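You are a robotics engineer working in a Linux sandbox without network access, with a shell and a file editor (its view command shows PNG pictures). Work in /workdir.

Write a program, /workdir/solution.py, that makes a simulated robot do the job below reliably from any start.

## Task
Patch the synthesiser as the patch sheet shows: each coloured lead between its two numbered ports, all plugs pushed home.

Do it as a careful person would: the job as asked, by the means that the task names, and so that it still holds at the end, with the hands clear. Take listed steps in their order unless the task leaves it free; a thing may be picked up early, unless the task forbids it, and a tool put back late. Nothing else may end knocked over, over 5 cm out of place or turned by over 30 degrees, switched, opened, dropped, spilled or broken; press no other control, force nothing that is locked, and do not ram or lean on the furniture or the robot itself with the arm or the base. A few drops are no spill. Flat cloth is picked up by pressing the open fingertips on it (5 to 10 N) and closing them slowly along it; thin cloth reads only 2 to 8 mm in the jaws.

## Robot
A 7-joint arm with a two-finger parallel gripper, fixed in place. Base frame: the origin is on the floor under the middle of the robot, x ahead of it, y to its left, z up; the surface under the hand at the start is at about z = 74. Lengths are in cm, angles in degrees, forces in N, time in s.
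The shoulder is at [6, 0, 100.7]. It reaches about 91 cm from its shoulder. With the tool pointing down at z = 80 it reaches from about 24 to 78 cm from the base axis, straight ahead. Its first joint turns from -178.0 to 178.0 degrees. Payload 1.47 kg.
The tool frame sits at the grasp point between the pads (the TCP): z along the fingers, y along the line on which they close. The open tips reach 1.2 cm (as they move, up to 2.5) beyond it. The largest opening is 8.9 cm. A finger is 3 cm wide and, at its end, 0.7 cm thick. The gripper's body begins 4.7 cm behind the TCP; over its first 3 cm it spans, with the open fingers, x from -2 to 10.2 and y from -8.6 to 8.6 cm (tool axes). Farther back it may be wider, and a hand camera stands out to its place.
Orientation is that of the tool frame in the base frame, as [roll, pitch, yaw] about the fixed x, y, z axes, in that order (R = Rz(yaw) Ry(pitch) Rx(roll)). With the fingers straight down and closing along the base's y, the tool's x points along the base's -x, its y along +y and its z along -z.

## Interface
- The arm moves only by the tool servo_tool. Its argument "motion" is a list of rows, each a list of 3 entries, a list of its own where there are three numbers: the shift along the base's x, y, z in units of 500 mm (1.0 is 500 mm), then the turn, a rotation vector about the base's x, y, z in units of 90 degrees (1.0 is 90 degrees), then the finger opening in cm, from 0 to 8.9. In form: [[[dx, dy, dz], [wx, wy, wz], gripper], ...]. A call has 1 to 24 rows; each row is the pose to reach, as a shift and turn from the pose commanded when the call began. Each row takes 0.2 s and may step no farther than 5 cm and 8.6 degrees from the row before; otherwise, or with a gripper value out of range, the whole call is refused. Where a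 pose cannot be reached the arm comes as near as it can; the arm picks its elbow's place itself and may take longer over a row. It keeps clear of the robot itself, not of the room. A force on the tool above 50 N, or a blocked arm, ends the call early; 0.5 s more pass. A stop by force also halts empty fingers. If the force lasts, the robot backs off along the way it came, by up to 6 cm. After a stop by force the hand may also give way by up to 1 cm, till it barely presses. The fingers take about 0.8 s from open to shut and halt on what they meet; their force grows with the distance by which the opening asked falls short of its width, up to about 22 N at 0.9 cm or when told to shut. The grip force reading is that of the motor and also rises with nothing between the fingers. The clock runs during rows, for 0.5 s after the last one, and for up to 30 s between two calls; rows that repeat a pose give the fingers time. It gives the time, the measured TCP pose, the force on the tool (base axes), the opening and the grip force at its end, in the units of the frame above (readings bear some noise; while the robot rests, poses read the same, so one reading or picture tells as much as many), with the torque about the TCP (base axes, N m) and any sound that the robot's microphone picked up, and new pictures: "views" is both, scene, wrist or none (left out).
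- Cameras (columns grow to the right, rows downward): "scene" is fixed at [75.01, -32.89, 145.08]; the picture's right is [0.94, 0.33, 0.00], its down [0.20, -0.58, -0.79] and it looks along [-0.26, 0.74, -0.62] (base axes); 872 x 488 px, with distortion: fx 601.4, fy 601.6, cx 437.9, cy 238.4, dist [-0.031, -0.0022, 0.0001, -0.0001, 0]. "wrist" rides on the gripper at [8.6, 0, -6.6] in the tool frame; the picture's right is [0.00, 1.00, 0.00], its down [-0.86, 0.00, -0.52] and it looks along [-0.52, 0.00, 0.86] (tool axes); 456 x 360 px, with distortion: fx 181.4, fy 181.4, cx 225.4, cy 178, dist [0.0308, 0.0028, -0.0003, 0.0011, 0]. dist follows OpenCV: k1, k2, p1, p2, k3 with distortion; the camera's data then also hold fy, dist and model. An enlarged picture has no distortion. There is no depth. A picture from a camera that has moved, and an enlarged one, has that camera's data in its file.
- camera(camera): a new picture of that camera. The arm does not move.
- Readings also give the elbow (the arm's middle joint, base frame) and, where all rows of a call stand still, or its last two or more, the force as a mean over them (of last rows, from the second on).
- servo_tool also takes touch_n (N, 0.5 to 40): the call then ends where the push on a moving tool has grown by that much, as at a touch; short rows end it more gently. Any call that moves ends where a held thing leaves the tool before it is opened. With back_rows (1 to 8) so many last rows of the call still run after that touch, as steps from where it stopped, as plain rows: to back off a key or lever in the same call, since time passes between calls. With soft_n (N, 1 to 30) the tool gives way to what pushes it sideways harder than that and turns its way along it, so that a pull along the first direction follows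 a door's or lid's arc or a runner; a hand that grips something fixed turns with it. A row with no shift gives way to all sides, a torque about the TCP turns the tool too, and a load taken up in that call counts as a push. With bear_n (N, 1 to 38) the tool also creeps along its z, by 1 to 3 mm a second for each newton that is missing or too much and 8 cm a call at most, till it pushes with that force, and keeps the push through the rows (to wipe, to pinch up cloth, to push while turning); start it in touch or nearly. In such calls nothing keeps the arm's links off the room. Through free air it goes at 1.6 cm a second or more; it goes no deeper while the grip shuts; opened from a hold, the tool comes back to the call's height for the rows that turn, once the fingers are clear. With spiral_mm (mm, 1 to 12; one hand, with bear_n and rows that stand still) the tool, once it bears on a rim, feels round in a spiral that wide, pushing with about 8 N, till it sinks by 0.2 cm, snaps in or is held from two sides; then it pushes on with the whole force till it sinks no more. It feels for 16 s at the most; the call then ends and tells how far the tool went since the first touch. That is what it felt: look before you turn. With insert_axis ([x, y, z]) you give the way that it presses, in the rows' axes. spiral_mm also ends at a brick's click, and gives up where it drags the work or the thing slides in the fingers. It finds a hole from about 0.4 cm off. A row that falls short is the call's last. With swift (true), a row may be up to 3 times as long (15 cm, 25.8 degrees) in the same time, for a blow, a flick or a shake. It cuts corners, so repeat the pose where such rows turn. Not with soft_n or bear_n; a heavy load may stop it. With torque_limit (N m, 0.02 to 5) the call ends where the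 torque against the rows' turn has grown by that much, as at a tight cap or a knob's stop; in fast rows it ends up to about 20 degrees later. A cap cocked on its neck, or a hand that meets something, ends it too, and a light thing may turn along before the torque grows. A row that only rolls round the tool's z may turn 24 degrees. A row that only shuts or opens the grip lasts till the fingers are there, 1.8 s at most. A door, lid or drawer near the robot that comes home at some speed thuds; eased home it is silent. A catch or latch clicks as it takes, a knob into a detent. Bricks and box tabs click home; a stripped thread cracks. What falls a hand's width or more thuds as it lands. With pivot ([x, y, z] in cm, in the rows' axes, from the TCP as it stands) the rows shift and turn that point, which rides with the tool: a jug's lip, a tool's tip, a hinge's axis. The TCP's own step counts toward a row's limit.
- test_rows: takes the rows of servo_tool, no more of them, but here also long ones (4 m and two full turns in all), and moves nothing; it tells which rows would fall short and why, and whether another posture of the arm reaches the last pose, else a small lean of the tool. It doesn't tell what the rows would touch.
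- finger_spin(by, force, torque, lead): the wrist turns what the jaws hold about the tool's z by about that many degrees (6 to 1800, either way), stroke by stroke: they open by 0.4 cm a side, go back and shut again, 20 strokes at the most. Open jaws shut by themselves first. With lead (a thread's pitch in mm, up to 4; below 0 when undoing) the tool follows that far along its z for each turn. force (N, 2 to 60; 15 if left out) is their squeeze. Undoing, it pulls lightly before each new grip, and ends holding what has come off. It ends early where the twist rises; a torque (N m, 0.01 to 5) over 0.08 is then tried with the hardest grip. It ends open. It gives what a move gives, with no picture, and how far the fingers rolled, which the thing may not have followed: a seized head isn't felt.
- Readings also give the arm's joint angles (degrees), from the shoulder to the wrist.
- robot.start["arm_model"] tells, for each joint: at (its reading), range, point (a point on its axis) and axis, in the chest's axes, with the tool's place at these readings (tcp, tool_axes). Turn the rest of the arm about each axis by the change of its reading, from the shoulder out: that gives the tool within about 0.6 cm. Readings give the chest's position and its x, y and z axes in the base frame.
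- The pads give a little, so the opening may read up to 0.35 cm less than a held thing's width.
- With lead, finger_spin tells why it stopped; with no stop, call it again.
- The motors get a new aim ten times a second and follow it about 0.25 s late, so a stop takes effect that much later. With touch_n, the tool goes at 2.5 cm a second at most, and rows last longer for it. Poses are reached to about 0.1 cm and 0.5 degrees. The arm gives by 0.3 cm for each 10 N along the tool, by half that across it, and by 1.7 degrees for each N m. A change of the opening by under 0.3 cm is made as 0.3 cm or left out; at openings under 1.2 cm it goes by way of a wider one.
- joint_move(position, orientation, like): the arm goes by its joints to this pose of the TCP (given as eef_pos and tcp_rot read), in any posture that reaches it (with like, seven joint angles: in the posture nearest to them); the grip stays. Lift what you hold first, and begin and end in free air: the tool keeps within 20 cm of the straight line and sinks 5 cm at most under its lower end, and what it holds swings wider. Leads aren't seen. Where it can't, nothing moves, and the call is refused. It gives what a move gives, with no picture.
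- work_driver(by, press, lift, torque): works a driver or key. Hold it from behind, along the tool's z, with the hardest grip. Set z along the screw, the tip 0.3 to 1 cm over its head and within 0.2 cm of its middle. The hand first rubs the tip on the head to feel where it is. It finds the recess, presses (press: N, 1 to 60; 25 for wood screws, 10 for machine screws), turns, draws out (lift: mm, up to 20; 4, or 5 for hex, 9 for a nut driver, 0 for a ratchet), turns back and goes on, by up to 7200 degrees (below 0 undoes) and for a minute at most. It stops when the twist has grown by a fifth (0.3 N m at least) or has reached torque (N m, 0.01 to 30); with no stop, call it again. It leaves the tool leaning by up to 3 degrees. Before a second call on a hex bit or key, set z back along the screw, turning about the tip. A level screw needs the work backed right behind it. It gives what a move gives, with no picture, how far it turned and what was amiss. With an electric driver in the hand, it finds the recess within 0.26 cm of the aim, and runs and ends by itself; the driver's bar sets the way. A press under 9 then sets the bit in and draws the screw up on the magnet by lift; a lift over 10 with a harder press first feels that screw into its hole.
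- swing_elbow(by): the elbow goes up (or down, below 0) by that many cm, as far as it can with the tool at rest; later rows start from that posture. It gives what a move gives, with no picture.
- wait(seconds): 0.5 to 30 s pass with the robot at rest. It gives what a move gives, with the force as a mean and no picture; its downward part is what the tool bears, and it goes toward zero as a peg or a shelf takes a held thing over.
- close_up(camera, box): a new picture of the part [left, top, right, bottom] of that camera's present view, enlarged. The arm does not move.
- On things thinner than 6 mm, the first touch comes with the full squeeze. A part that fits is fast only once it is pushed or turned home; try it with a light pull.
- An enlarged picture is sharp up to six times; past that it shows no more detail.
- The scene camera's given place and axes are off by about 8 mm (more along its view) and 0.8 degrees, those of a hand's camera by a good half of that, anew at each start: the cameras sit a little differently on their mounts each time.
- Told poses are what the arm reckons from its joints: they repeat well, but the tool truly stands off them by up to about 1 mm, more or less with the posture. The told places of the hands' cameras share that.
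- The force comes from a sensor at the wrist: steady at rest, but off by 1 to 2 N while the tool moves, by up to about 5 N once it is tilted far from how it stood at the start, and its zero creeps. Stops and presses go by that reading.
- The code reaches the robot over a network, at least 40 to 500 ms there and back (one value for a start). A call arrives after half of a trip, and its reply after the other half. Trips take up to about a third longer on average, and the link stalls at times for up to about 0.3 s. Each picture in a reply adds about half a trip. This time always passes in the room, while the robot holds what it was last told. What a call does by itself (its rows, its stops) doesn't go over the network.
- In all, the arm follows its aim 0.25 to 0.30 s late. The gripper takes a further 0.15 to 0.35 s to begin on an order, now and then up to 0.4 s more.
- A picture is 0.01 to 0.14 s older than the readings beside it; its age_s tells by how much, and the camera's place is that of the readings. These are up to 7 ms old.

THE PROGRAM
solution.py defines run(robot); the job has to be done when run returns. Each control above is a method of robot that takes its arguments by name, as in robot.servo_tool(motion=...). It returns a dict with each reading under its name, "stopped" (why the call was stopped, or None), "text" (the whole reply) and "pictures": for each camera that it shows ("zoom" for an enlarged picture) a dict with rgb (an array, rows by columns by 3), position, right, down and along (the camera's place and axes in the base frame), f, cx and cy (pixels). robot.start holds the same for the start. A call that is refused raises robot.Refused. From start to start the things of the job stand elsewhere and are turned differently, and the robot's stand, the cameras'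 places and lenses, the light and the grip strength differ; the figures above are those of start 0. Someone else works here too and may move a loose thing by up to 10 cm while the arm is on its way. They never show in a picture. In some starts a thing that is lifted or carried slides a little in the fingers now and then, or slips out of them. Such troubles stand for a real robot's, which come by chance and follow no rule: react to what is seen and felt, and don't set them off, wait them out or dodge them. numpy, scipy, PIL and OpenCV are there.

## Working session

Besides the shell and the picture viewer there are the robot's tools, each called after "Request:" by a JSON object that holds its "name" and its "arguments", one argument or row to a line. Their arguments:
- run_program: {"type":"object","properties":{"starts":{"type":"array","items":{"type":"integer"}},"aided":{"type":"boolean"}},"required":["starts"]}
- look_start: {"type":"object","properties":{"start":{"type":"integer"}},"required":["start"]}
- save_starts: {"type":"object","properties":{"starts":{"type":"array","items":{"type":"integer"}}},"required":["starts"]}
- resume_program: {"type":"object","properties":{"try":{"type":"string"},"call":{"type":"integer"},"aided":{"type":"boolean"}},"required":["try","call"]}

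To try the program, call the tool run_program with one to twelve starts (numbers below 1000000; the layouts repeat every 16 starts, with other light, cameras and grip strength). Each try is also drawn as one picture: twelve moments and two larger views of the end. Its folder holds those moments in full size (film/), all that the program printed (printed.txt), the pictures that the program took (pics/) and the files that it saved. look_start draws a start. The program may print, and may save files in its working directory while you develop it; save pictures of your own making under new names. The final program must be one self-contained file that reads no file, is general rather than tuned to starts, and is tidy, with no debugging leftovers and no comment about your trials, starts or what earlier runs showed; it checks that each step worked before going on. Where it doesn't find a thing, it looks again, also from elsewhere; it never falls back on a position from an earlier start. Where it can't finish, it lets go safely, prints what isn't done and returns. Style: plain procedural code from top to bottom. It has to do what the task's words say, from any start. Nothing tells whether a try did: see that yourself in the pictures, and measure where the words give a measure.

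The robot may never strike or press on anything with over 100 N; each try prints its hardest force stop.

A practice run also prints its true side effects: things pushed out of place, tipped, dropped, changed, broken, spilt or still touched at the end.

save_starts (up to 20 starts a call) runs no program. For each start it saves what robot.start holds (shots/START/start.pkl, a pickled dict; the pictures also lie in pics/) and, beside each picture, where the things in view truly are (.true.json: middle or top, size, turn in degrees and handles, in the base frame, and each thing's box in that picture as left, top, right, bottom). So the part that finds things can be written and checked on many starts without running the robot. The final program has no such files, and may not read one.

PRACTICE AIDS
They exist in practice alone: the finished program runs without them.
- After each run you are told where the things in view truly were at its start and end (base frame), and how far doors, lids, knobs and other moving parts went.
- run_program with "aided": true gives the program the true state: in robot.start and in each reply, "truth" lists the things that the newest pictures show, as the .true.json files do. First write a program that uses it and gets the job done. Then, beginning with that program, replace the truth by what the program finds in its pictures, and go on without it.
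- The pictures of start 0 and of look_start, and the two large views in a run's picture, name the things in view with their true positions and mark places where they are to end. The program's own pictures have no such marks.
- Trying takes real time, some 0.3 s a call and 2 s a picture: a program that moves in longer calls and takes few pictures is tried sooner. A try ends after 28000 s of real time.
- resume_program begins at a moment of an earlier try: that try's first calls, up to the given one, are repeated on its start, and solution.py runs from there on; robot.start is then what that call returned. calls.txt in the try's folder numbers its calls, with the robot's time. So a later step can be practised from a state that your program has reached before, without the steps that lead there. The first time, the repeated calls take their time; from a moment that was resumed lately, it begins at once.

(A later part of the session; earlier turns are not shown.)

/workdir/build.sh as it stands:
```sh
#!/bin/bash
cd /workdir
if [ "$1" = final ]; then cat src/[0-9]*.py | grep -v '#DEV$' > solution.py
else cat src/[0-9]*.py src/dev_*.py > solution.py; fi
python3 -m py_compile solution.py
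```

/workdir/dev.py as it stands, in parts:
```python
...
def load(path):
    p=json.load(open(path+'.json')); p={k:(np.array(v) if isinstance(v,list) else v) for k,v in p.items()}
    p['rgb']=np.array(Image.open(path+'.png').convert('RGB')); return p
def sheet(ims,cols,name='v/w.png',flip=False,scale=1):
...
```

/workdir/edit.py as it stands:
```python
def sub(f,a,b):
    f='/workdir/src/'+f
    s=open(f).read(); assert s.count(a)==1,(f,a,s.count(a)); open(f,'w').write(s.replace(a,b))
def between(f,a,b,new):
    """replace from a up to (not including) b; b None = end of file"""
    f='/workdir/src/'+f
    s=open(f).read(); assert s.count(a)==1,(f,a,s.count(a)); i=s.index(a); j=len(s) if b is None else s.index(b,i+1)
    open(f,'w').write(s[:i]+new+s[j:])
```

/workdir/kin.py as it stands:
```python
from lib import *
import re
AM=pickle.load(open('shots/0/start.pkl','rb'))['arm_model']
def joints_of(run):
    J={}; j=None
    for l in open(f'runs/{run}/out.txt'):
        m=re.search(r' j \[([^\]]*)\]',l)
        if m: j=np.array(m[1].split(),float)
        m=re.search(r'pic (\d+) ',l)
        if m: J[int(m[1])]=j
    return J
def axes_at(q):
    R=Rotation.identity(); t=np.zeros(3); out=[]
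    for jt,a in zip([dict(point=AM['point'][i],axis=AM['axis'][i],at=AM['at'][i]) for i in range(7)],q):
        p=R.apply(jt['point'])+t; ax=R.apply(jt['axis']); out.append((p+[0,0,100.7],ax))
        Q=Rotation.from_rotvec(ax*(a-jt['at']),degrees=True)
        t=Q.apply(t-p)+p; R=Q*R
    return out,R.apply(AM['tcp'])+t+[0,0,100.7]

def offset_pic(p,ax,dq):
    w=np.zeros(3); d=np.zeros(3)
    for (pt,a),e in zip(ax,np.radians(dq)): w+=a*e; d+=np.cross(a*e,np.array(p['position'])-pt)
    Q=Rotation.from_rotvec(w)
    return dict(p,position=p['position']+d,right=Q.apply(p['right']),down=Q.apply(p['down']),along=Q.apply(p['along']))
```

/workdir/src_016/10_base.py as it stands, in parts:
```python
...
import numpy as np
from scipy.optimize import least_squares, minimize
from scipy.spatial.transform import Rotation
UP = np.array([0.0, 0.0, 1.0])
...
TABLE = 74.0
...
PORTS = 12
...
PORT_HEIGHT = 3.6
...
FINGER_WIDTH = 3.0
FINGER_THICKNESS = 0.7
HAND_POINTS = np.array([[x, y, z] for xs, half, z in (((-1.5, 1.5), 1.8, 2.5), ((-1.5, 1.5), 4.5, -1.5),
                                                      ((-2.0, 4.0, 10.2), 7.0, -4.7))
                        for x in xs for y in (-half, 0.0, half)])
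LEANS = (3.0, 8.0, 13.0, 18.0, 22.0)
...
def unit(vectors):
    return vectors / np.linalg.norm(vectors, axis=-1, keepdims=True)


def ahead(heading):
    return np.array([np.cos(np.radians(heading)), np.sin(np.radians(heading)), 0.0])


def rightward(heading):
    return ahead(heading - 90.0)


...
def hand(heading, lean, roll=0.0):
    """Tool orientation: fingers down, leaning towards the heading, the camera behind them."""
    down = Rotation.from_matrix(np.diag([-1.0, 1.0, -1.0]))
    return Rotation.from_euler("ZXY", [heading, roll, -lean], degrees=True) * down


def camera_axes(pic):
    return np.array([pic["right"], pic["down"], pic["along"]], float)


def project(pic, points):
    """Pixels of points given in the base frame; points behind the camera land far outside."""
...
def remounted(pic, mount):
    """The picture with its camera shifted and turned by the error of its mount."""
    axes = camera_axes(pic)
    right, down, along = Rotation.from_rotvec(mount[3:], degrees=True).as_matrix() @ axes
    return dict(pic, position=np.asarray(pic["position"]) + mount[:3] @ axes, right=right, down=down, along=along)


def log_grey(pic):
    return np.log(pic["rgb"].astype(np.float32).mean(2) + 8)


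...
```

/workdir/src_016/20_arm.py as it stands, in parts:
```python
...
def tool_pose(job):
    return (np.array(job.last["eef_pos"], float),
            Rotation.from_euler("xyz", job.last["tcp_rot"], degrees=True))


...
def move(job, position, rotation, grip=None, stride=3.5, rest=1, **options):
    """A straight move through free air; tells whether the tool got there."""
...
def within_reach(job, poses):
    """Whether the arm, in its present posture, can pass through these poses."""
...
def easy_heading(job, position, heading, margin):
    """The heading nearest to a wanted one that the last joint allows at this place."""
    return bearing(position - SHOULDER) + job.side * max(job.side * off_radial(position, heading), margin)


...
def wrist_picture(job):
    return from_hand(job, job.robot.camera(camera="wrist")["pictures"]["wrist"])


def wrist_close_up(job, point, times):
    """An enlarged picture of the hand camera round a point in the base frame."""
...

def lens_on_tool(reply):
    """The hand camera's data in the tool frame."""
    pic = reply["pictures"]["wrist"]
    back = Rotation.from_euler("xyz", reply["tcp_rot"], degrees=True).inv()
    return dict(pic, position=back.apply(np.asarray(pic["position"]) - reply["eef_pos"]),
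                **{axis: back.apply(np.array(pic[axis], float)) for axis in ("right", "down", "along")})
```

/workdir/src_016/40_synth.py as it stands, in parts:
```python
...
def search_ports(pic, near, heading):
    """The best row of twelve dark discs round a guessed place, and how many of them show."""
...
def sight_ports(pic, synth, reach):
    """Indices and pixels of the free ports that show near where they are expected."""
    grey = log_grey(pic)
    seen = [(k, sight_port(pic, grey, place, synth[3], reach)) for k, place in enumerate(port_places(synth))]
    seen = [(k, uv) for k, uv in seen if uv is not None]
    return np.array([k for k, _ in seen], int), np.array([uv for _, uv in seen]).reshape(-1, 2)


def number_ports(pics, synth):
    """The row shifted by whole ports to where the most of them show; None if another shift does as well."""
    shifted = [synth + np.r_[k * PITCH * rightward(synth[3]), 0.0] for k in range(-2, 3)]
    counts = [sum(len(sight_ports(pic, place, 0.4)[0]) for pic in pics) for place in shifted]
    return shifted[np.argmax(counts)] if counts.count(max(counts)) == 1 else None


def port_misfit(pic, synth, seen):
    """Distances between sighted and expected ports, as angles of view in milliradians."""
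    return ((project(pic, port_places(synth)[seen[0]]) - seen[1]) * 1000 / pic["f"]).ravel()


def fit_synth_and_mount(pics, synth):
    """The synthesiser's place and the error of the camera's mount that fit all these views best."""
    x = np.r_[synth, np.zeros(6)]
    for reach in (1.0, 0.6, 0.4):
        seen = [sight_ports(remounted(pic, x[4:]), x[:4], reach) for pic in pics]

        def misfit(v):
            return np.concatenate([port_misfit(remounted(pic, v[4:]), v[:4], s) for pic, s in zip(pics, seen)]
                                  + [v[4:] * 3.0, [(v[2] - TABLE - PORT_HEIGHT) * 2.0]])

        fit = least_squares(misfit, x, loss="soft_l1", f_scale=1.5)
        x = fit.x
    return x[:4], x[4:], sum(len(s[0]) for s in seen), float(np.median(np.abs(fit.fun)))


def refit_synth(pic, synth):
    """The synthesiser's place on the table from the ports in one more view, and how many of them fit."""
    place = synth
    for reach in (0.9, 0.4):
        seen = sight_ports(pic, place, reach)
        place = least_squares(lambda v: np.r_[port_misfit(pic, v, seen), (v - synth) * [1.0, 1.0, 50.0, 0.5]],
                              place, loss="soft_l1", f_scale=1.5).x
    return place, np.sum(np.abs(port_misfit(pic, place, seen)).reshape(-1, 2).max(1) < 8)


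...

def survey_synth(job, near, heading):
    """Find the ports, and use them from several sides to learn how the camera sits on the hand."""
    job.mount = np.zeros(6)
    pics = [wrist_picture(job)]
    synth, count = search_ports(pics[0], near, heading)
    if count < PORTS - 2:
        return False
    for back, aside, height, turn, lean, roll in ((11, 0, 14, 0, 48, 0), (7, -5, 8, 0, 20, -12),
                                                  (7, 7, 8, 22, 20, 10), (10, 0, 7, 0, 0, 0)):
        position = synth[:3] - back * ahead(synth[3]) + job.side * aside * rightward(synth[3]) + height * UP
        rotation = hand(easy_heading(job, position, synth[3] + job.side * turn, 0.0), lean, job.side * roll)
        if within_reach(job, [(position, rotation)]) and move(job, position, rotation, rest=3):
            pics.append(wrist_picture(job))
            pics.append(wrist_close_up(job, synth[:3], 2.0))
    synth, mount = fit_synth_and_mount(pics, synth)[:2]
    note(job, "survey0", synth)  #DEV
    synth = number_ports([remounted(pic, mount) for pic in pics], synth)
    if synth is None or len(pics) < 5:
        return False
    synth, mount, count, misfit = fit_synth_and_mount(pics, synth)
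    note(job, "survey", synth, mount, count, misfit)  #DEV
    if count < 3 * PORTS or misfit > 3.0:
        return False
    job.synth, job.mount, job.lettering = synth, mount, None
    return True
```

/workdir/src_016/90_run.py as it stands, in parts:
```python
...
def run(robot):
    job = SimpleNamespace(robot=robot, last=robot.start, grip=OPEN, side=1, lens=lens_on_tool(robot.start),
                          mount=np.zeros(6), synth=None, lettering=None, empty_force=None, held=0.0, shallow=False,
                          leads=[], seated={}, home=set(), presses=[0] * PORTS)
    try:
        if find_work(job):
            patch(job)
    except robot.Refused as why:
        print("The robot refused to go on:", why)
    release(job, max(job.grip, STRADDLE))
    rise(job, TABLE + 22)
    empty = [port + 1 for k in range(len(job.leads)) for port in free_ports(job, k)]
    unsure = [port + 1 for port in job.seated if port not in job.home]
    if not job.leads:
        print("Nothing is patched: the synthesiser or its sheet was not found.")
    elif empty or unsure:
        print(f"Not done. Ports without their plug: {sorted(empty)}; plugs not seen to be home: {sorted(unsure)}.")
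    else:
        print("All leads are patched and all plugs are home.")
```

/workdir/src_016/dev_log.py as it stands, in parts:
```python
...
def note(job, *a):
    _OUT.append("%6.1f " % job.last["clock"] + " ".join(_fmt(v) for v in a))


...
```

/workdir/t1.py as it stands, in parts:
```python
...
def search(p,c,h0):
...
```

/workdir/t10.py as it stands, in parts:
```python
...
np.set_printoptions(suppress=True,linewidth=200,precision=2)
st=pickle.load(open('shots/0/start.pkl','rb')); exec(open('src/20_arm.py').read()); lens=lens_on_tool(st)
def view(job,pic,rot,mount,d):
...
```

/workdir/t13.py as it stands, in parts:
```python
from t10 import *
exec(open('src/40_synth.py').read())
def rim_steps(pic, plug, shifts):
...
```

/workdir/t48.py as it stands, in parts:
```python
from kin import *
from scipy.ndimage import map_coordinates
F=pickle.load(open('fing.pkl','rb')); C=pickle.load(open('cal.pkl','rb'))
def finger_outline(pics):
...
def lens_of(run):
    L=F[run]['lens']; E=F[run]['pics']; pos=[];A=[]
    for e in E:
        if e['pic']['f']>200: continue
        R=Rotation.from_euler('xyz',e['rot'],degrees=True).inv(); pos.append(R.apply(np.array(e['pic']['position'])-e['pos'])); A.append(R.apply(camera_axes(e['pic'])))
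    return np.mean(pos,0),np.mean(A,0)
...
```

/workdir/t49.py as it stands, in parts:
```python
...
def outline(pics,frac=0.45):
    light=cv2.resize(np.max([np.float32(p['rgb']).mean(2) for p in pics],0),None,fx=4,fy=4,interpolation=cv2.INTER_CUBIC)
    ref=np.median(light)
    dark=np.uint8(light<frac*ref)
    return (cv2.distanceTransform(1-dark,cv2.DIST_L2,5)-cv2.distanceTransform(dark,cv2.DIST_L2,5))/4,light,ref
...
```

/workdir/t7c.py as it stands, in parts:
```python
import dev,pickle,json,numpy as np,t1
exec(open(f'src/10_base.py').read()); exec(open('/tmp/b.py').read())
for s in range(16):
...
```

```bash
cd /workdir && cat > /tmp/e4.py <<'EOF'
from edit import *
sub('10_base.py','from scipy.optimize','from scipy.ndimage import map_coordinates\nfrom scipy.optimize')
sub('10_base.py','FINGER_THICKNESS = 0.7\n','''FINGER_THICKNESS = 0.7
FINGER_OUTLINE = np.array([[-1.36, 4.44, -1.5], [-1.36, 4.44, 1.03], [1.51, 4.44, 1.03], [1.51, 5.14, 1.03],
                           [1.51, 5.28, -1.5]])
''')
between('20_arm.py','def lens_on_tool',None,'''def lens_on_tool(job, pic):
    """A picture just taken by the hand camera, with the camera's data in the tool frame."""
    here, turned = tool_pose(job)
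    return dict(pic, position=turned.inv().apply(pic["position"] - here),
                **{axis: turned.inv().apply(pic[axis]) for axis in ("right", "down", "along")})


def outside_fingers(pics):
    """How many pixels each spot, four to a pixel, lies outside the fingers, which are dark in all these pictures."""
    light = cv2.resize(np.max([log_grey(pic) for pic in pics], axis=0), None, fx=4, fy=4, interpolation=cv2.INTER_CUBIC)
    dark = cv2.threshold(np.uint8(40 * light), 0, 1, cv2.THRESH_BINARY_INV | cv2.THRESH_OTSU)[1]
    return (cv2.distanceTransform(1 - dark, cv2.DIST_L2, 5) - cv2.distanceTransform(dark, cv2.DIST_L2, 5)) / 4


def finger_misfit(lens, outside):
    """How many pixels the edges of the open fingers, as this camera should see them, lie off their outline."""
    edge = np.linspace(FINGER_OUTLINE[:-1], FINGER_OUTLINE[1:], 8)[1:-1].reshape(-1, 3)
    pixels = project(lens, np.r_[edge, edge * [1, -1, 1]])
    return map_coordinates(outside, (4 * pixels + 1.5).T[::-1], order=1, mode="nearest")


''')
between('40_synth.py','def fit_synth_and_mount','def refit_synth','''def fit_synth_and_mount(pics, lens, outside, synth, mount):
    """The synthesiser's place and the error of the camera's mount that fit the ports and the fingers best."""
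    x = np.r_[synth, mount]
    for reach in (1.0, 0.6, 0.4):
        seen = [sight_ports(remounted(pic, x[4:]), x[:4], reach) for pic in pics]

        def misfit(v):
            return np.concatenate([port_misfit(remounted(pic, v[4:]), v[:4], s) for pic, s in zip(pics, seen)]
                                  + [10 * finger_misfit(remounted(lens, v[4:]), outside), v[4:] * 3.0,
                                     [(v[2] - TABLE - PORT_HEIGHT) * 2.0]])

        x = least_squares(misfit, x, loss="soft_l1", f_scale=1.5).x
    return x[:4], x[4:]


''')
between('40_synth.py','def survey_synth',None,'''def survey_synth(job, near, heading):
    """Find the ports, and learn from them and from the fingers how the camera sits on the hand."""
    job.mount = np.zeros(6)
    views, close_ups = [wrist_picture(job)], []
    job.lens = lens_on_tool(job, views[0])
    synth, count = search_ports(views[0], near, heading)
    if count < PORTS - 2:
        return False
    for back, aside, height, turn, lean, roll in ((11, 0, 14, 0, 48, 0), (7, -5, 8, 0, 20, -12),
                                                  (7, 7, 8, 22, 20, 10), (10, 0, 7, 0, 0, 0)):
        position = synth[:3] - back * ahead(synth[3]) + job.side * aside * rightward(synth[3]) + height * UP
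        rotation = hand(easy_heading(job, position, synth[3] + job.side * turn, 0.0), lean, job.side * roll)
        if within_reach(job, [(position, rotation)]) and move(job, position, rotation, rest=3):
            views.append(wrist_picture(job))
            close_ups.append(wrist_close_up(job, synth[:3], 2.0))
    if len(views) < 3:
        return False
    pics, outside = views + close_ups, outside_fingers(views)
    synth, mount = fit_synth_and_mount(pics, job.lens, outside, synth, job.mount)
    note(job, "survey0", synth, mount)  #DEV
    synth = number_ports([remounted(pic, mount) for pic in pics], synth)
    if synth is None:
        return False
    synth, mount = fit_synth_and_mount(pics, job.lens, outside, synth, mount)
    pics = [remounted(pic, mount) for pic in pics]
    ports = np.abs(np.concatenate([port_misfit(pic, synth, sight_ports(pic, synth, 0.4)) for pic in pics]))
    fingers = np.abs(finger_misfit(remounted(job.lens, mount), outside))
    note(job, "survey", synth, mount, len(ports) // 2, np.median(ports), np.median(fingers))  #DEV
    if len(ports) < 6 * PORTS or np.median(ports) > 4.0 or np.median(fingers) > 1.0:
        return False
    job.synth, job.mount, job.lettering = synth, mount, None
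    return True


''')
sub('90_run.py','side=1, lens=lens_on_tool(robot.start),\n                          mount=np.zeros(6), synth=None, lettering=None, empty_force=None, held=0.0, shallow=False,',
 'side=1, lens=None, mount=np.zeros(6),\n                          synth=None, lettering=None, empty_force=None, held=0.0, shallow=False,')
EOF
PYTHONPATH=. python3 /tmp/e4.py && cat > t51.py <<'EOF'
from t48 import *
g,X=pickle.load(open('fingfit2.pkl','rb'))
runs=list(X)
def err(a,b,p): return a['position']+((p-b['position'])@camera_axes(b).T)@camera_axes(a)-p
OUT={}; LM={}
for r in runs:
    W=[e for e in F[r]['pics'] if e['pic']['f']<200 and e['by']=='survey_synth'][:5]
    OUT[r]=outside_fingers([e['pic'] for e in W]); L=dict(F[r]['lens']); L['position'],(L['right'],L['down'],L['along'])=lens_of(r); LM[r]=L
def setg(h):
    xf,xn,zt,yo,yb=h; FINGER_OUTLINE[:]=[[xf,4.44,-1.5],[xf,4.44,zt],[xn,4.44,zt],[xn,yo,zt],[xn,yb,-1.5]]
def res(h):
    setg(h); return np.concatenate([finger_misfit(remounted(LM[r],X[r][4:10]),OUT[r]) for r in runs])
h=least_squares(res,np.delete(g,2),loss='soft_l1').x; R=res(h).reshape(len(runs),-1)
print(h); print(np.median(R,0).reshape(2,6,4).transpose(0,2,1).reshape(2,-1).round(1)); print('mean per run',R.mean(1).round(1)); print('max',abs(R).max(1).round(1))
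EOF
python3 t51.py
```

```text
[-1.36  1.51  1.02  5.14  5.28]
[[-0.1  0.   0.   0.1  0.1  0.1  0.3  0.3 -0.2 -0.2 -0.5 -0.3  0.6 -0.1 -0.1 -0.1 -0.1 -0.1 -0.4 -0.2  0.4  0.9 -0.4 -0.1]
 [-0.1 -0.2 -0.2  0.1 -0.1  0.1  0.3  0.1  0.  -0.1 -0.2 -0.4  0.7 -0.1 -0.1 -0.1 -0.1 -0.1 -0.4  0.   0.4  0.9 -0.9 -0.4]]
mean per run [-0.3 -0.2  0.  -0.1  0.1  0.4  0.  -0.   0.1  0.2 -0.3  0.  -0.2  0.2  0.1  0.1 -0.1 -0.   0.   0.1 -0.  -0.1  0.3  0.  -0.  -0.1  0.2 -0.2]
max [1.3 1.9 1.  1.3 1.8 1.7 1.  1.2 1.2 1.3 1.4 1.6 1.1 1.6 1.2 1.2 1.4 1.3 1.1 1.3 1.  1.2 2.1 1.6 1.4 0.9 1.6 1.4]
```

```bash
cd /workdir && cat > t52.py <<'EOF'
from t48 import *
g,X=pickle.load(open('fingfit2.pkl','rb'))
def err(a,b,p): return a['position']+((p-b['position'])@camera_axes(b).T)@camera_axes(a)-p
rng=np.random.default_rng(int(sys.argv[1])); E=[]
for run in list(X)+['161b']:
    r=run if run!='161b' else '016_start161'
    W=[e for e in F[r]['pics'] if e['by']=='survey_synth']; W=W[9:18] if run=='161b' else W[:9]
    extra=np.zeros(6)
    if int(sys.argv[1]):   # make the mount error a large random one
        m=rng.normal(0,1,6); m=np.r_[unit(m[:3])*1.1,unit(m[3:])*0.9]; extra=X[r][4:10]-m
    pics=[remounted(e['pic'],extra) for e in W]
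    job=SimpleNamespace(last=dict(eef_pos=W[0]['pos'],tcp_rot=W[0]['rot']))
    lens=lens_on_tool(job,pics[0]); t=time.time()
    syn=C[r][0]; s0,c=search_ports(pics[0],syn[:3]+[1,2,0],syn[3]+3)
    out=outside_fingers([p for p in pics if p['f']<200])
    s,m=fit_synth_and_mount(pics,lens,out,s0,np.zeros(6))
    s=number_ports([remounted(p,m) for p in pics],s)
    if s is None: print(run,'NONE',c,m); continue
    s,m=fit_synth_and_mount(pics,lens,out,s,m)
    ports=np.abs(np.concatenate([port_misfit(remounted(p,m),s,sight_ports(remounted(p,m),s,.4)) for p in pics])); fing=np.abs(finger_misfit(remounted(lens,m),out))
    L=dict(lens); L['position'],(L['right'],L['down'],L['along'])=lens_of(r)
    a,b=remounted(remounted(L,extra),m),remounted(L,X[r][4:10])
    e=np.r_[err(a,b,np.array([0,0,2.5])),err(a,b,np.array([-1,0,12.]))]; E.append(e)
    if abs(e).max()>0.08 or np.median(ports)>1 or np.median(fing)>0.45 or '161' in run: print(run[-3:],c,s,len(ports)//2,'%.2f %.2f'%(np.median(ports),np.median(fing)),e,'%.0fs'%(time.time()-t))
E=np.array(E); print(len(E),'rms',np.sqrt((E**2).mean(0)),'max',abs(E).max(0))
EOF
(python3 t52.py 0 > /tmp/a0.txt 2>&1 &) ; python3 t52.py 1; cat /tmp/a0.txt
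```

```text
t20 12 [49.1  35.95 77.23 34.36] 63 4.19 5.75 [0.65 0.69 0.09 0.73 0.74 0.1 ] 7s
013_start22 NONE 10 [ 0.76  2.12 -0.03  0.01  2.51  0.21]
t25 12 [59.99 35.43 77.53 60.33] 88 0.96 0.51 [-0.04  0.03  0.04 -0.03  0.02  0.04] 9s
t17 12 [58.75 28.4  76.98 44.34] 81 1.85 7.19 [0.87 0.76 0.22 0.94 0.66 0.23] 8s
161 12 [59.39 28.39 77.36 43.16] 81 1.86 0.34 [ 0.07  0.01 -0.02  0.15  0.01 -0.01] 10s
164 12 [50.12 35.88 77.45 35.6 ] 68 0.73 0.31 [0.03 0.01 0.01 0.1  0.03 0.02] 8s
167 12 [62.59 31.37 77.57 43.39] 87 1.11 0.36 [-0.    0.01  0.03 -0.03  0.02  0.03] 9s
175 11 [49.68 50.35 77.7   1.37] 87 1.00 0.33 [ 0.    0.01 -0.02 -0.07  0.01 -0.02] 8s
61b 12 [59.83 29.06 77.76 43.14] 79 2.66 0.28 [-0.06  0.02  0.01 -0.28 -0.   -0.02] 9s
28 rms [0.21 0.2  0.05 0.24 0.19 0.05] max [0.87 0.76 0.22 0.94 0.74 0.23]
```

```bash
cd /workdir && cat /tmp/a0.txt; python3 - <<'EOF'
import pickle,re,os,numpy as np
C=pickle.load(open('cal.pkl','rb'))
print({r[9:]:int(max(abs(d[5][2]) for d in D if d[4]=='survey_synth')) for r,(s,m,D) in C.items()})
# twist between close looks and grasp / push
n=0;big=[]
for run in sorted(os.listdir('runs')):
    if run[:3] not in('015','016') or '161' in run: continue
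    j=None;cl=[];g=None
    for l in open(f'runs/{run}/out.txt'):
        m=re.search(r' j \[([^\]]*)\]',l)
        if m: j=np.array(m[1].split(),float)
        if re.search(r'pic \d+ overview',l): cl=[]
        if re.search(r'pic \d+ close_looks',l): cl.append(int(j[2]))
        if ' depth ' in l: g=int(j[2])
        if ' refit ' in l:
            n+=1
            if np.ptp(cl[:3]+[g])>50 or abs(j[2])>60: big.append((run[9:],cl[:3],g,int(j[2])))
print(n,len(big)); print(big[:25])
EOF
```

```text
t25 12 [59.97 35.42 77.53 60.42] 88 0.85 0.51 [-0.03  0.03  0.03 -0.01  0.03  0.03] 9s
t30 10 [62.35 29.67 77.52 37.22] 83 0.85 0.39 [ 0.01 -0.    0.03  0.11  0.02  0.04] 9s
t42 12 [ 67.73  18.73  77.63 -36.55] 87 1.01 0.29 [-0.02 -0.01  0.01 -0.   -0.01  0.01] 9s
161 12 [59.37 28.38 77.33 43.17] 81 2.01 0.35 [ 0.07  0.01 -0.02  0.19  0.01 -0.01] 9s
167 12 [62.6  31.37 77.6  43.32] 87 1.15 0.30 [ 0.01  0.01  0.01 -0.03  0.02  0.  ] 9s
171 12 [60.63 27.76 77.58 31.49] 87 0.82 0.48 [-0.04 -0.03  0.04 -0.05 -0.07  0.04] 9s
175 12 [49.67 50.35 77.7   1.37] 87 1.03 0.33 [ 0.    0.01 -0.02 -0.06  0.01 -0.02] 8s
61b 11 [59.87 29.03 77.76 43.06] 79 2.69 0.27 [-0.07  0.02  0.01 -0.29 -0.03 -0.01] 8s
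29 rms [0.03 0.02 0.02 0.08 0.02 0.02] max [0.07 0.03 0.04 0.29 0.07 0.04]
{'18': 75, '20': 47, '21': 25, '22': 62, '23': 28, '25': 33, '27': 51, '28': 42, '29': 27, '30': 34, '33': 29, '47': 18, '17': 32, '26': 10, '42': 11, '46': 60, '160': 43, '161': 120, '162': 39, '163': 32, '164': 58, '165': 29, '166': 56, '167': 32, '168': 30, '169': 21, '171': 47, '175': 22}
150 7
[('162', [-23, -26, -23], -70, -66), ('163', [7, 5, 4], -45, -33), ('165', [10, 7, 7], -43, -35), ('165', [-4, -6, -6], -65, -65), ('168', [18, 10, 8], -78, -78), ('169', [4, 1, 2], -56, -46), ('169', [-6, -6, -6], -75, -73)]
```

```bash
cd /workdir && cat > /tmp/e5.py <<'EOF'
from edit import *
sub('20_arm.py','''order=1, mode="nearest")
''','''order=1, mode="nearest")


def rough_mount(lens, outside):
    """The shift of the hand camera, to within a few millimetres, that brings the fingers on to their outline."""
    shifts = np.mgrid[-1.4:1.5:0.2, -1.4:1.5:0.2, -1.2:1.3:0.6].reshape(3, -1).T
    return min(np.c_[shifts, np.zeros_like(shifts)],
               key=lambda mount: np.abs(finger_misfit(remounted(lens, mount), outside)).clip(0, 4).sum())
''')
between('40_synth.py','def survey_synth','    note(job, "survey0"','''def survey_synth(job, near, heading):
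    """Find the ports, and learn from them and from the fingers how the camera sits on the hand.

    Ports seen with the shoulder much twisted are left out, as the told pose errs differently there."""
    job.mount = np.zeros(6)
    views = [wrist_picture(job)]
    pics, job.lens = views[:], lens_on_tool(job, views[0])
    synth, count = search_ports(views[0], near, heading)
    if count < PORTS - 2:
        return False
    for back, aside, height, turn, lean, roll in ((11, 0, 14, 0, 48, 0), (7, -5, 8, 0, 20, -12),
                                                  (7, 7, 8, 22, 20, 10), (10, 0, 7, 0, 0, 0)):
        position = synth[:3] - back * ahead(synth[3]) + job.side * aside * rightward(synth[3]) + height * UP
        rotation = hand(easy_heading(job, position, synth[3] + job.side * turn, 0.0), lean, job.side * roll)
        if within_reach(job, [(position, rotation)]) and move(job, position, rotation, rest=3):
            views.append(wrist_picture(job))
            if abs(job.last["joint angles"][2]) < 80.0:
                pics += [views[-1], wrist_close_up(job, synth[:3], 2.0)]
    outside = outside_fingers(views)
    mount = rough_mount(job.lens, outside)
    synth = search_ports(remounted(views[0], mount), synth[:3], synth[3])[0]
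    synth, mount = fit_synth_and_mount(pics, job.lens, outside, synth, mount)
''')
sub('40_synth.py','if len(ports) < 6 * PORTS or','if len(ports) < 5 * PORTS or')
sub('40_synth.py','''    ports = np.abs(np.concatenate([port_misfit(pic, synth, sight_ports(pic, synth, 0.4)) for pic in pics]))
''','''    ports = np.abs(np.concatenate([port_misfit(pic, synth, sight_ports(pic, synth, 0.4)) for pic in pics]))
''')
EOF
PYTHONPATH=. python3 /tmp/e5.py && python3 - <<'EOF'
s=open('t52.py').read()
s=s.replace("""    s,m=fit_synth_and_mount(pics,lens,out,s0,np.zeros(6))""","""    m=rough_mount(lens,out); s0=search_ports(remounted(pics[0],m),s0[:3],s0[3])[0]
    if run=='161b': pics=pics[:3]
    s,m=fit_synth_and_mount(pics,lens,out,s0,m)""")
open('t52.py','w').write(s)
EOF
(python3 t52.py 2 > /tmp/a0.txt 2>&1 &) ; python3 t52.py 1; sleep 10; cat /tmp/a0.txt
```

```text
t28 12 [58.55 34.75 77.49 43.51] 88 0.83 0.19 [0.02 0.02 0.02 0.11 0.01 0.03] 10s
161 12 [59.4  28.4  77.36 43.23] 81 1.82 0.35 [ 0.07  0.01 -0.02  0.15  0.   -0.01] 9s
167 12 [62.62 31.34 77.57 43.18] 87 1.01 0.36 [-0.    0.01  0.03 -0.02 -0.    0.03] 10s
171 12 [60.58 27.79 77.57 31.89] 87 1.04 0.38 [-0.03 -0.04  0.05 -0.03 -0.04  0.05] 10s
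175 11 [49.66 50.35 77.69  1.4 ] 87 1.13 0.33 [ 0.    0.01 -0.02 -0.05  0.01 -0.02] 10s
61b 12 [59.6  28.84 77.37 42.56] 33 1.99 0.17 [ 0.02  0.03  0.01  0.03 -0.01  0.01] 5s
29 rms [0.02 0.02 0.03 0.05 0.02 0.03] max [0.07 0.04 0.06 0.15 0.04 0.07]
t25 12 [59.97 35.41 77.51 60.44] 88 0.92 0.52 [-0.04  0.02  0.04  0.    0.03  0.05] 10s
161 12 [59.36 28.41 77.34 43.3 ] 81 1.88 0.38 [ 0.08  0.01 -0.02  0.17  0.02 -0.01] 9s
164 12 [50.12 35.88 77.46 35.52] 68 0.78 0.29 [0.03 0.02 0.01 0.1  0.04 0.01] 8s
165 12 [58.82 25.26 77.71 50.8 ] 87 0.83 0.26 [-0.04  0.   -0.01 -0.1  -0.   -0.02] 10s
167 12 [62.6  31.36 77.57 43.35] 87 1.05 0.35 [-0.    0.01  0.03 -0.03  0.01  0.03] 10s
175 9 [49.68 50.33 77.71  1.28] 87 1.16 0.34 [-0.    0.01 -0.02 -0.07 -0.   -0.02] 10s
61b 11 [59.62 28.98 77.52 43.01] 33 1.70 0.17 [-0.01  0.03  0.   -0.09  0.05 -0.01] 5s
29 rms [0.02 0.02 0.02 0.05 0.02 0.02] max [0.08 0.03 0.05 0.17 0.05 0.05]
```

```bash
cd /workdir && python3 - <<'EOF'
from edit import *
sub('40_synth.py','''    synth, count = search_ports(views[0], near, heading)
    if count < PORTS - 2:''','''    synth, count = search_ports(views[0], near, heading)
    if count < PORTS - 4:''')
EOF
cat > t53.py <<'EOF'
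from t48 import *
A=[];B={}
for r in F:
    if r[:3] not in ('013','015') and r!='014_start17': continue
    E=F[r]['pics']; T=[t for e in E for t in (e['truth'] or []) if 'synthesiser' in t['name']]
    if not T: continue
    t=T[0]; W=[e for e in E if e['by']=='survey_synth'][:9]; pics=[e['pic'] for e in W]; ov=E[-1]['pic']
    h=F[r]['synth'][3]; h=h+((t['yaw']-90-h+90)%180-90); c=np.array(t['centre'])
    def e(s): return np.r_[(s[:3]-c)@ahead(h),(s[:3]-c)@rightward(h),s[2]-77.6,s[3]-h]
    job=SimpleNamespace(last=dict(eef_pos=W[0]['pos'],tcp_rot=W[0]['rot'])); lens=lens_on_tool(job,pics[0])
    out=outside_fingers([p for p in pics if p['f']<200]); m0=F[r]['mount']; s0=F[r]['synth']
    A.append(e(refit_synth(remounted(ov,m0),s0)[0]))
    seen=[sight_ports(remounted(p,m0),s0,.4) for p in pics]
    for wf,wr in ((10,3),(6,3),(4,3),(10,10),(6,10)):
        mis=lambda v:np.concatenate([port_misfit(remounted(p,v[4:]),v[:4],s) for p,s in zip(pics,seen)]+[wf*finger_misfit(remounted(lens,v[4:]),out),v[4:7]*3,v[7:]*wr,[(v[2]-77.6)*2]])
        v=least_squares(mis,np.r_[s0,m0],loss='soft_l1',f_scale=1.5).x
        B.setdefault((wf,wr),[]).append(e(refit_synth(remounted(ov,v[4:]),v[:4])[0]))
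print(len(A),t); print('old',np.mean(A,0),np.std(A,0))
for k,v in B.items(): print(k,np.mean(v,0),np.std(v,0))
EOF
python3 t53.py
```

```text
11 {'name': 'patchable synthesiser', 'centre': [68.0, 34.0, 77.9], 'size': [41.8, 14.0, 7.9], 'yaw': -53.0, 'tilt': 0, 'foot_top_z': [74.0, 81.9]}
old [-7.    0.04 -0.01  0.03] [0.1  0.1  0.07 0.32]
(10, 3) [-7.    0.01 -0.01  0.01] [0.08 0.06 0.05 0.35]
(6, 3) [-7.    0.01 -0.01  0.02] [0.08 0.07 0.04 0.33]
(4, 3) [-7.01  0.01 -0.01  0.04] [0.08 0.07 0.04 0.32]
(10, 10) [-7.01  0.01 -0.02  0.01] [0.07 0.07 0.04 0.32]
(6, 10) [-7.01 -0.   -0.01  0.04] [0.08 0.07 0.04 0.32]
```

```bash
cd /workdir && python3 - <<'EOF'
from edit import *
sub('40_synth.py','''outside), v[4:] * 3.0,
                                     [(v[2] - TABLE - PORT_HEIGHT) * 2.0]])''','''outside),
                                     3 * v[4:7], 8 * v[7:], 2 * (v[2:3] - TABLE - PORT_HEIGHT)])''')
EOF
./build.sh; for r in $(ls runs | grep '^016' | grep -v 161); do echo "## $r"; ./lg.sh $r '==|relay|aside|spiral|refused' 100 | grep -v ' None$' | cut -c1-70; grep -c "left the tool" runs/$r/out.txt; done; python3 - <<'EOF'
import pickle,dev,numpy as np
ims=[]
for s in (160,169,175):
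    P=pickle.load(open(f'runs/016_start{s}/pics.pkl','rb'))['pics']
    ims.append([e for e in P if e['by']=='overview'][-1]['pic']['rgb'][::-1,::-1])
for s in (160,169,175):
    P=pickle.load(open(f'runs/016_start{s}/pics.pkl','rb'))['pics']
    ims.append([e for e in P if e['by']=='inspect_port'][-10]['pic']['rgb'][::-1,::-1])
dev.sheet([np.uint8(np.clip(255*(i/200.)**0.8,0,255)) for i in ims],3)
EOF
```

```text
## 016_start160
0
## 016_start162
 511.4 aside [-2.83, 0.04, 0.0]
 518.9 == orange 8 laid aside
 774.3 aside [-1.26, -4.99, 0.0]
 782.9 == purple 6 laid aside
0
## 016_start163
 559.1 aside [-1.96, -2.27, 0.0]
 567.8 == white 11 laid aside
 812.9 aside [3.61, -0.49, 0.0]
 820.9 == purple 6 snagged
 877.8 == purple 6 drawn clear
0
## 016_start164
0
## 016_start165
 419.1 spiral -0.39 [-7.46, 0.35, 1.33]
 696.0 == purple 6 drawn clear
 811.8 == orange 8 no clean grip
 893.2 == orange 8 drawn clear
1015.5 aside [2.04, 2.42, 0.0]
1023.8 == orange 4 laid aside
0
## 016_start166
 578.5 == purple 12 snagged
 630.5 == purple 12 drawn clear
 725.6 == press 8 0.21
 837.6 spiral -0.86 [-5.92, -0.55, 1.14]
 874.6 == press 4 0.28
 956.9 == purple 6 no clean grip
1006.3 == purple 12 drawn clear
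1096.8 == press 12 0.24
1141.3 == press 12 0.19
1217.8 == purple 6 no clean grip
1287.2 == purple 6 drawn clear
1321.9 aside [-2.56, 1.64, 0.0]
1329.7 == purple 6 laid aside
0
## 016_start167
 171.1 aside [-1.49, 0.15, 0.0]
 179.6 == blue 2 laid aside
 428.9 aside [-0.19, -2.54, 0.0]
 438.0 == pink 7 laid aside
 659.2 == white 11 no clean grip
 721.3 == white 11 drawn clear
 860.4 == purple 12 no clean grip
 920.2 == purple 12 drawn clear
1061.0 aside [-1.12, -0.02, 0.0]
1070.6 == orange 4 laid aside
1327.6 == purple 6 no clean grip
1427.4 == purple 6 no clean grip
1485.3 == purple 6 drawn clear
0
## 016_start168
 709.9 spiral -0.18 [-7.75, 1.02, 0.55]
0
## 016_start169
 363.4 == white 10 no clean grip
 420.9 == white 10 drawn clear
 891.9 == purple 6 drawn clear
1023.0 aside [-1.05, -2.48, 0.0]
1031.7 == orange 8 laid aside
0
## 016_start171
 385.5 spiral -0.21 [-7.74, 0.03, 0.11]
 692.0 == purple 6 no clean grip
 742.8 == purple 6 drawn clear
1021.2 == press 4 0.17
0
## 016_start175
0
```

View /workdir/v/w.png

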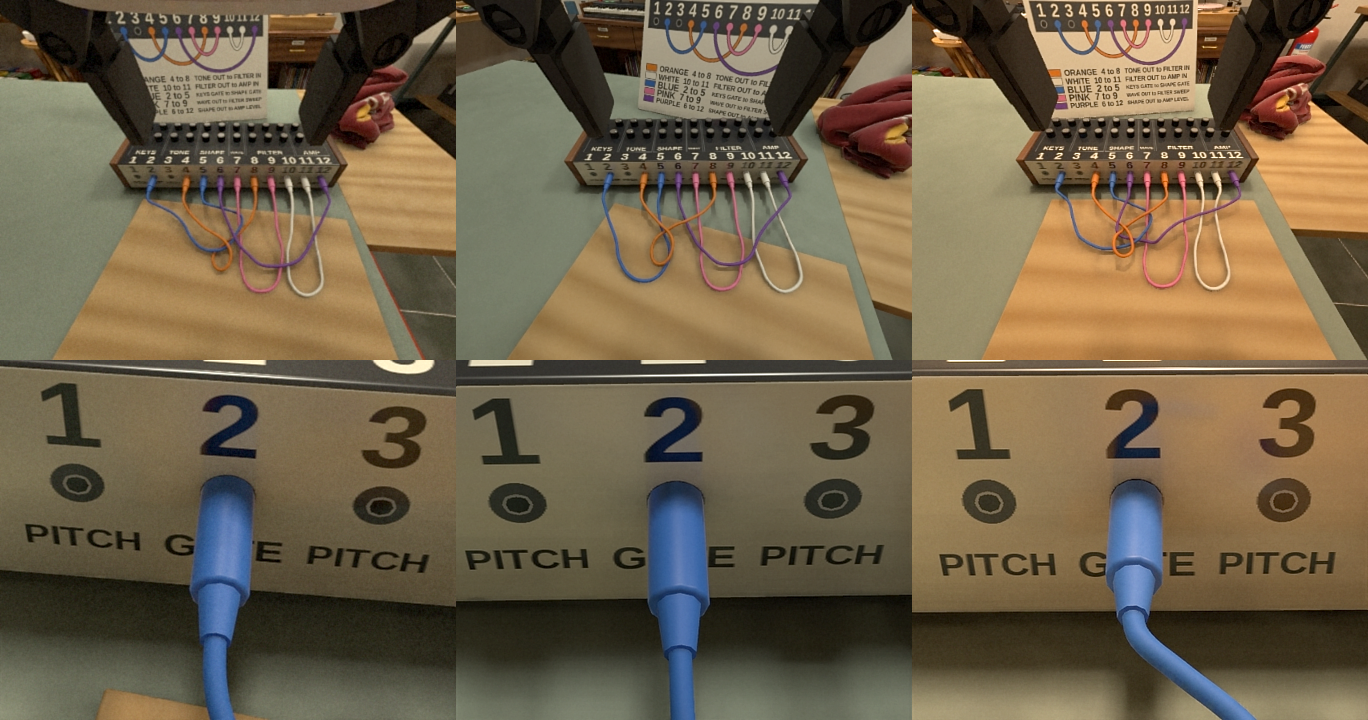

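```bash
cd /workdir && ls && ./build.sh && wc -l solution.py && python3 lint.py | head -20
```

```text
__pycache__
ba.pkl
build.sh
cal.pkl
coarse.pkl
cres.pkl
depth.py
dev.py
dev_test_faults.py
edit.py
fing.pkl
fingfit.pkl
fingfit2.pkl
held.pkl
ins.py
kin.py
lg.sh
lib.py
lint.py
pics
pushes.sh
runs
shots
solution.py
src
src_010
src_013
src_014
src_015
src_016
start0
t1.py
t10.py
t11.py
t12.py
t13.py
t14.py
t15.py
t16.py
t17.py
t18.py
t19.py
t2.py
t20.py
t21.py
t22.py
t23.py
t24.py
t25.py
t26.py
t27.py
t28.py
t29.py
t3.py
t30.py
t31.py
t32.py
t33.py
t34.py
t35.py
t36.py
t37.py
t38.py
t39.py
t4.py
t40.py
t41.py
t42.py
t43.py
t44.py
t45.py
t46.py
t47.py
t48.py
t49.py
t5.py
t50.py
t51.py
t52.py
t53.py
t6.py
t7.py
t7b.py
t7c.py
t8.py
t9.py
v
vs.py
1537 solution.py
unused top: []
keep undefined {'sys'}
run undefined {'_Counted', '_run', 'traceback'}
long 1469
long 1487
long 1489
long 1503
long 1537
1538 lines; end: 'job.lettering), open("pics.pkl", "wb"))\n'
```

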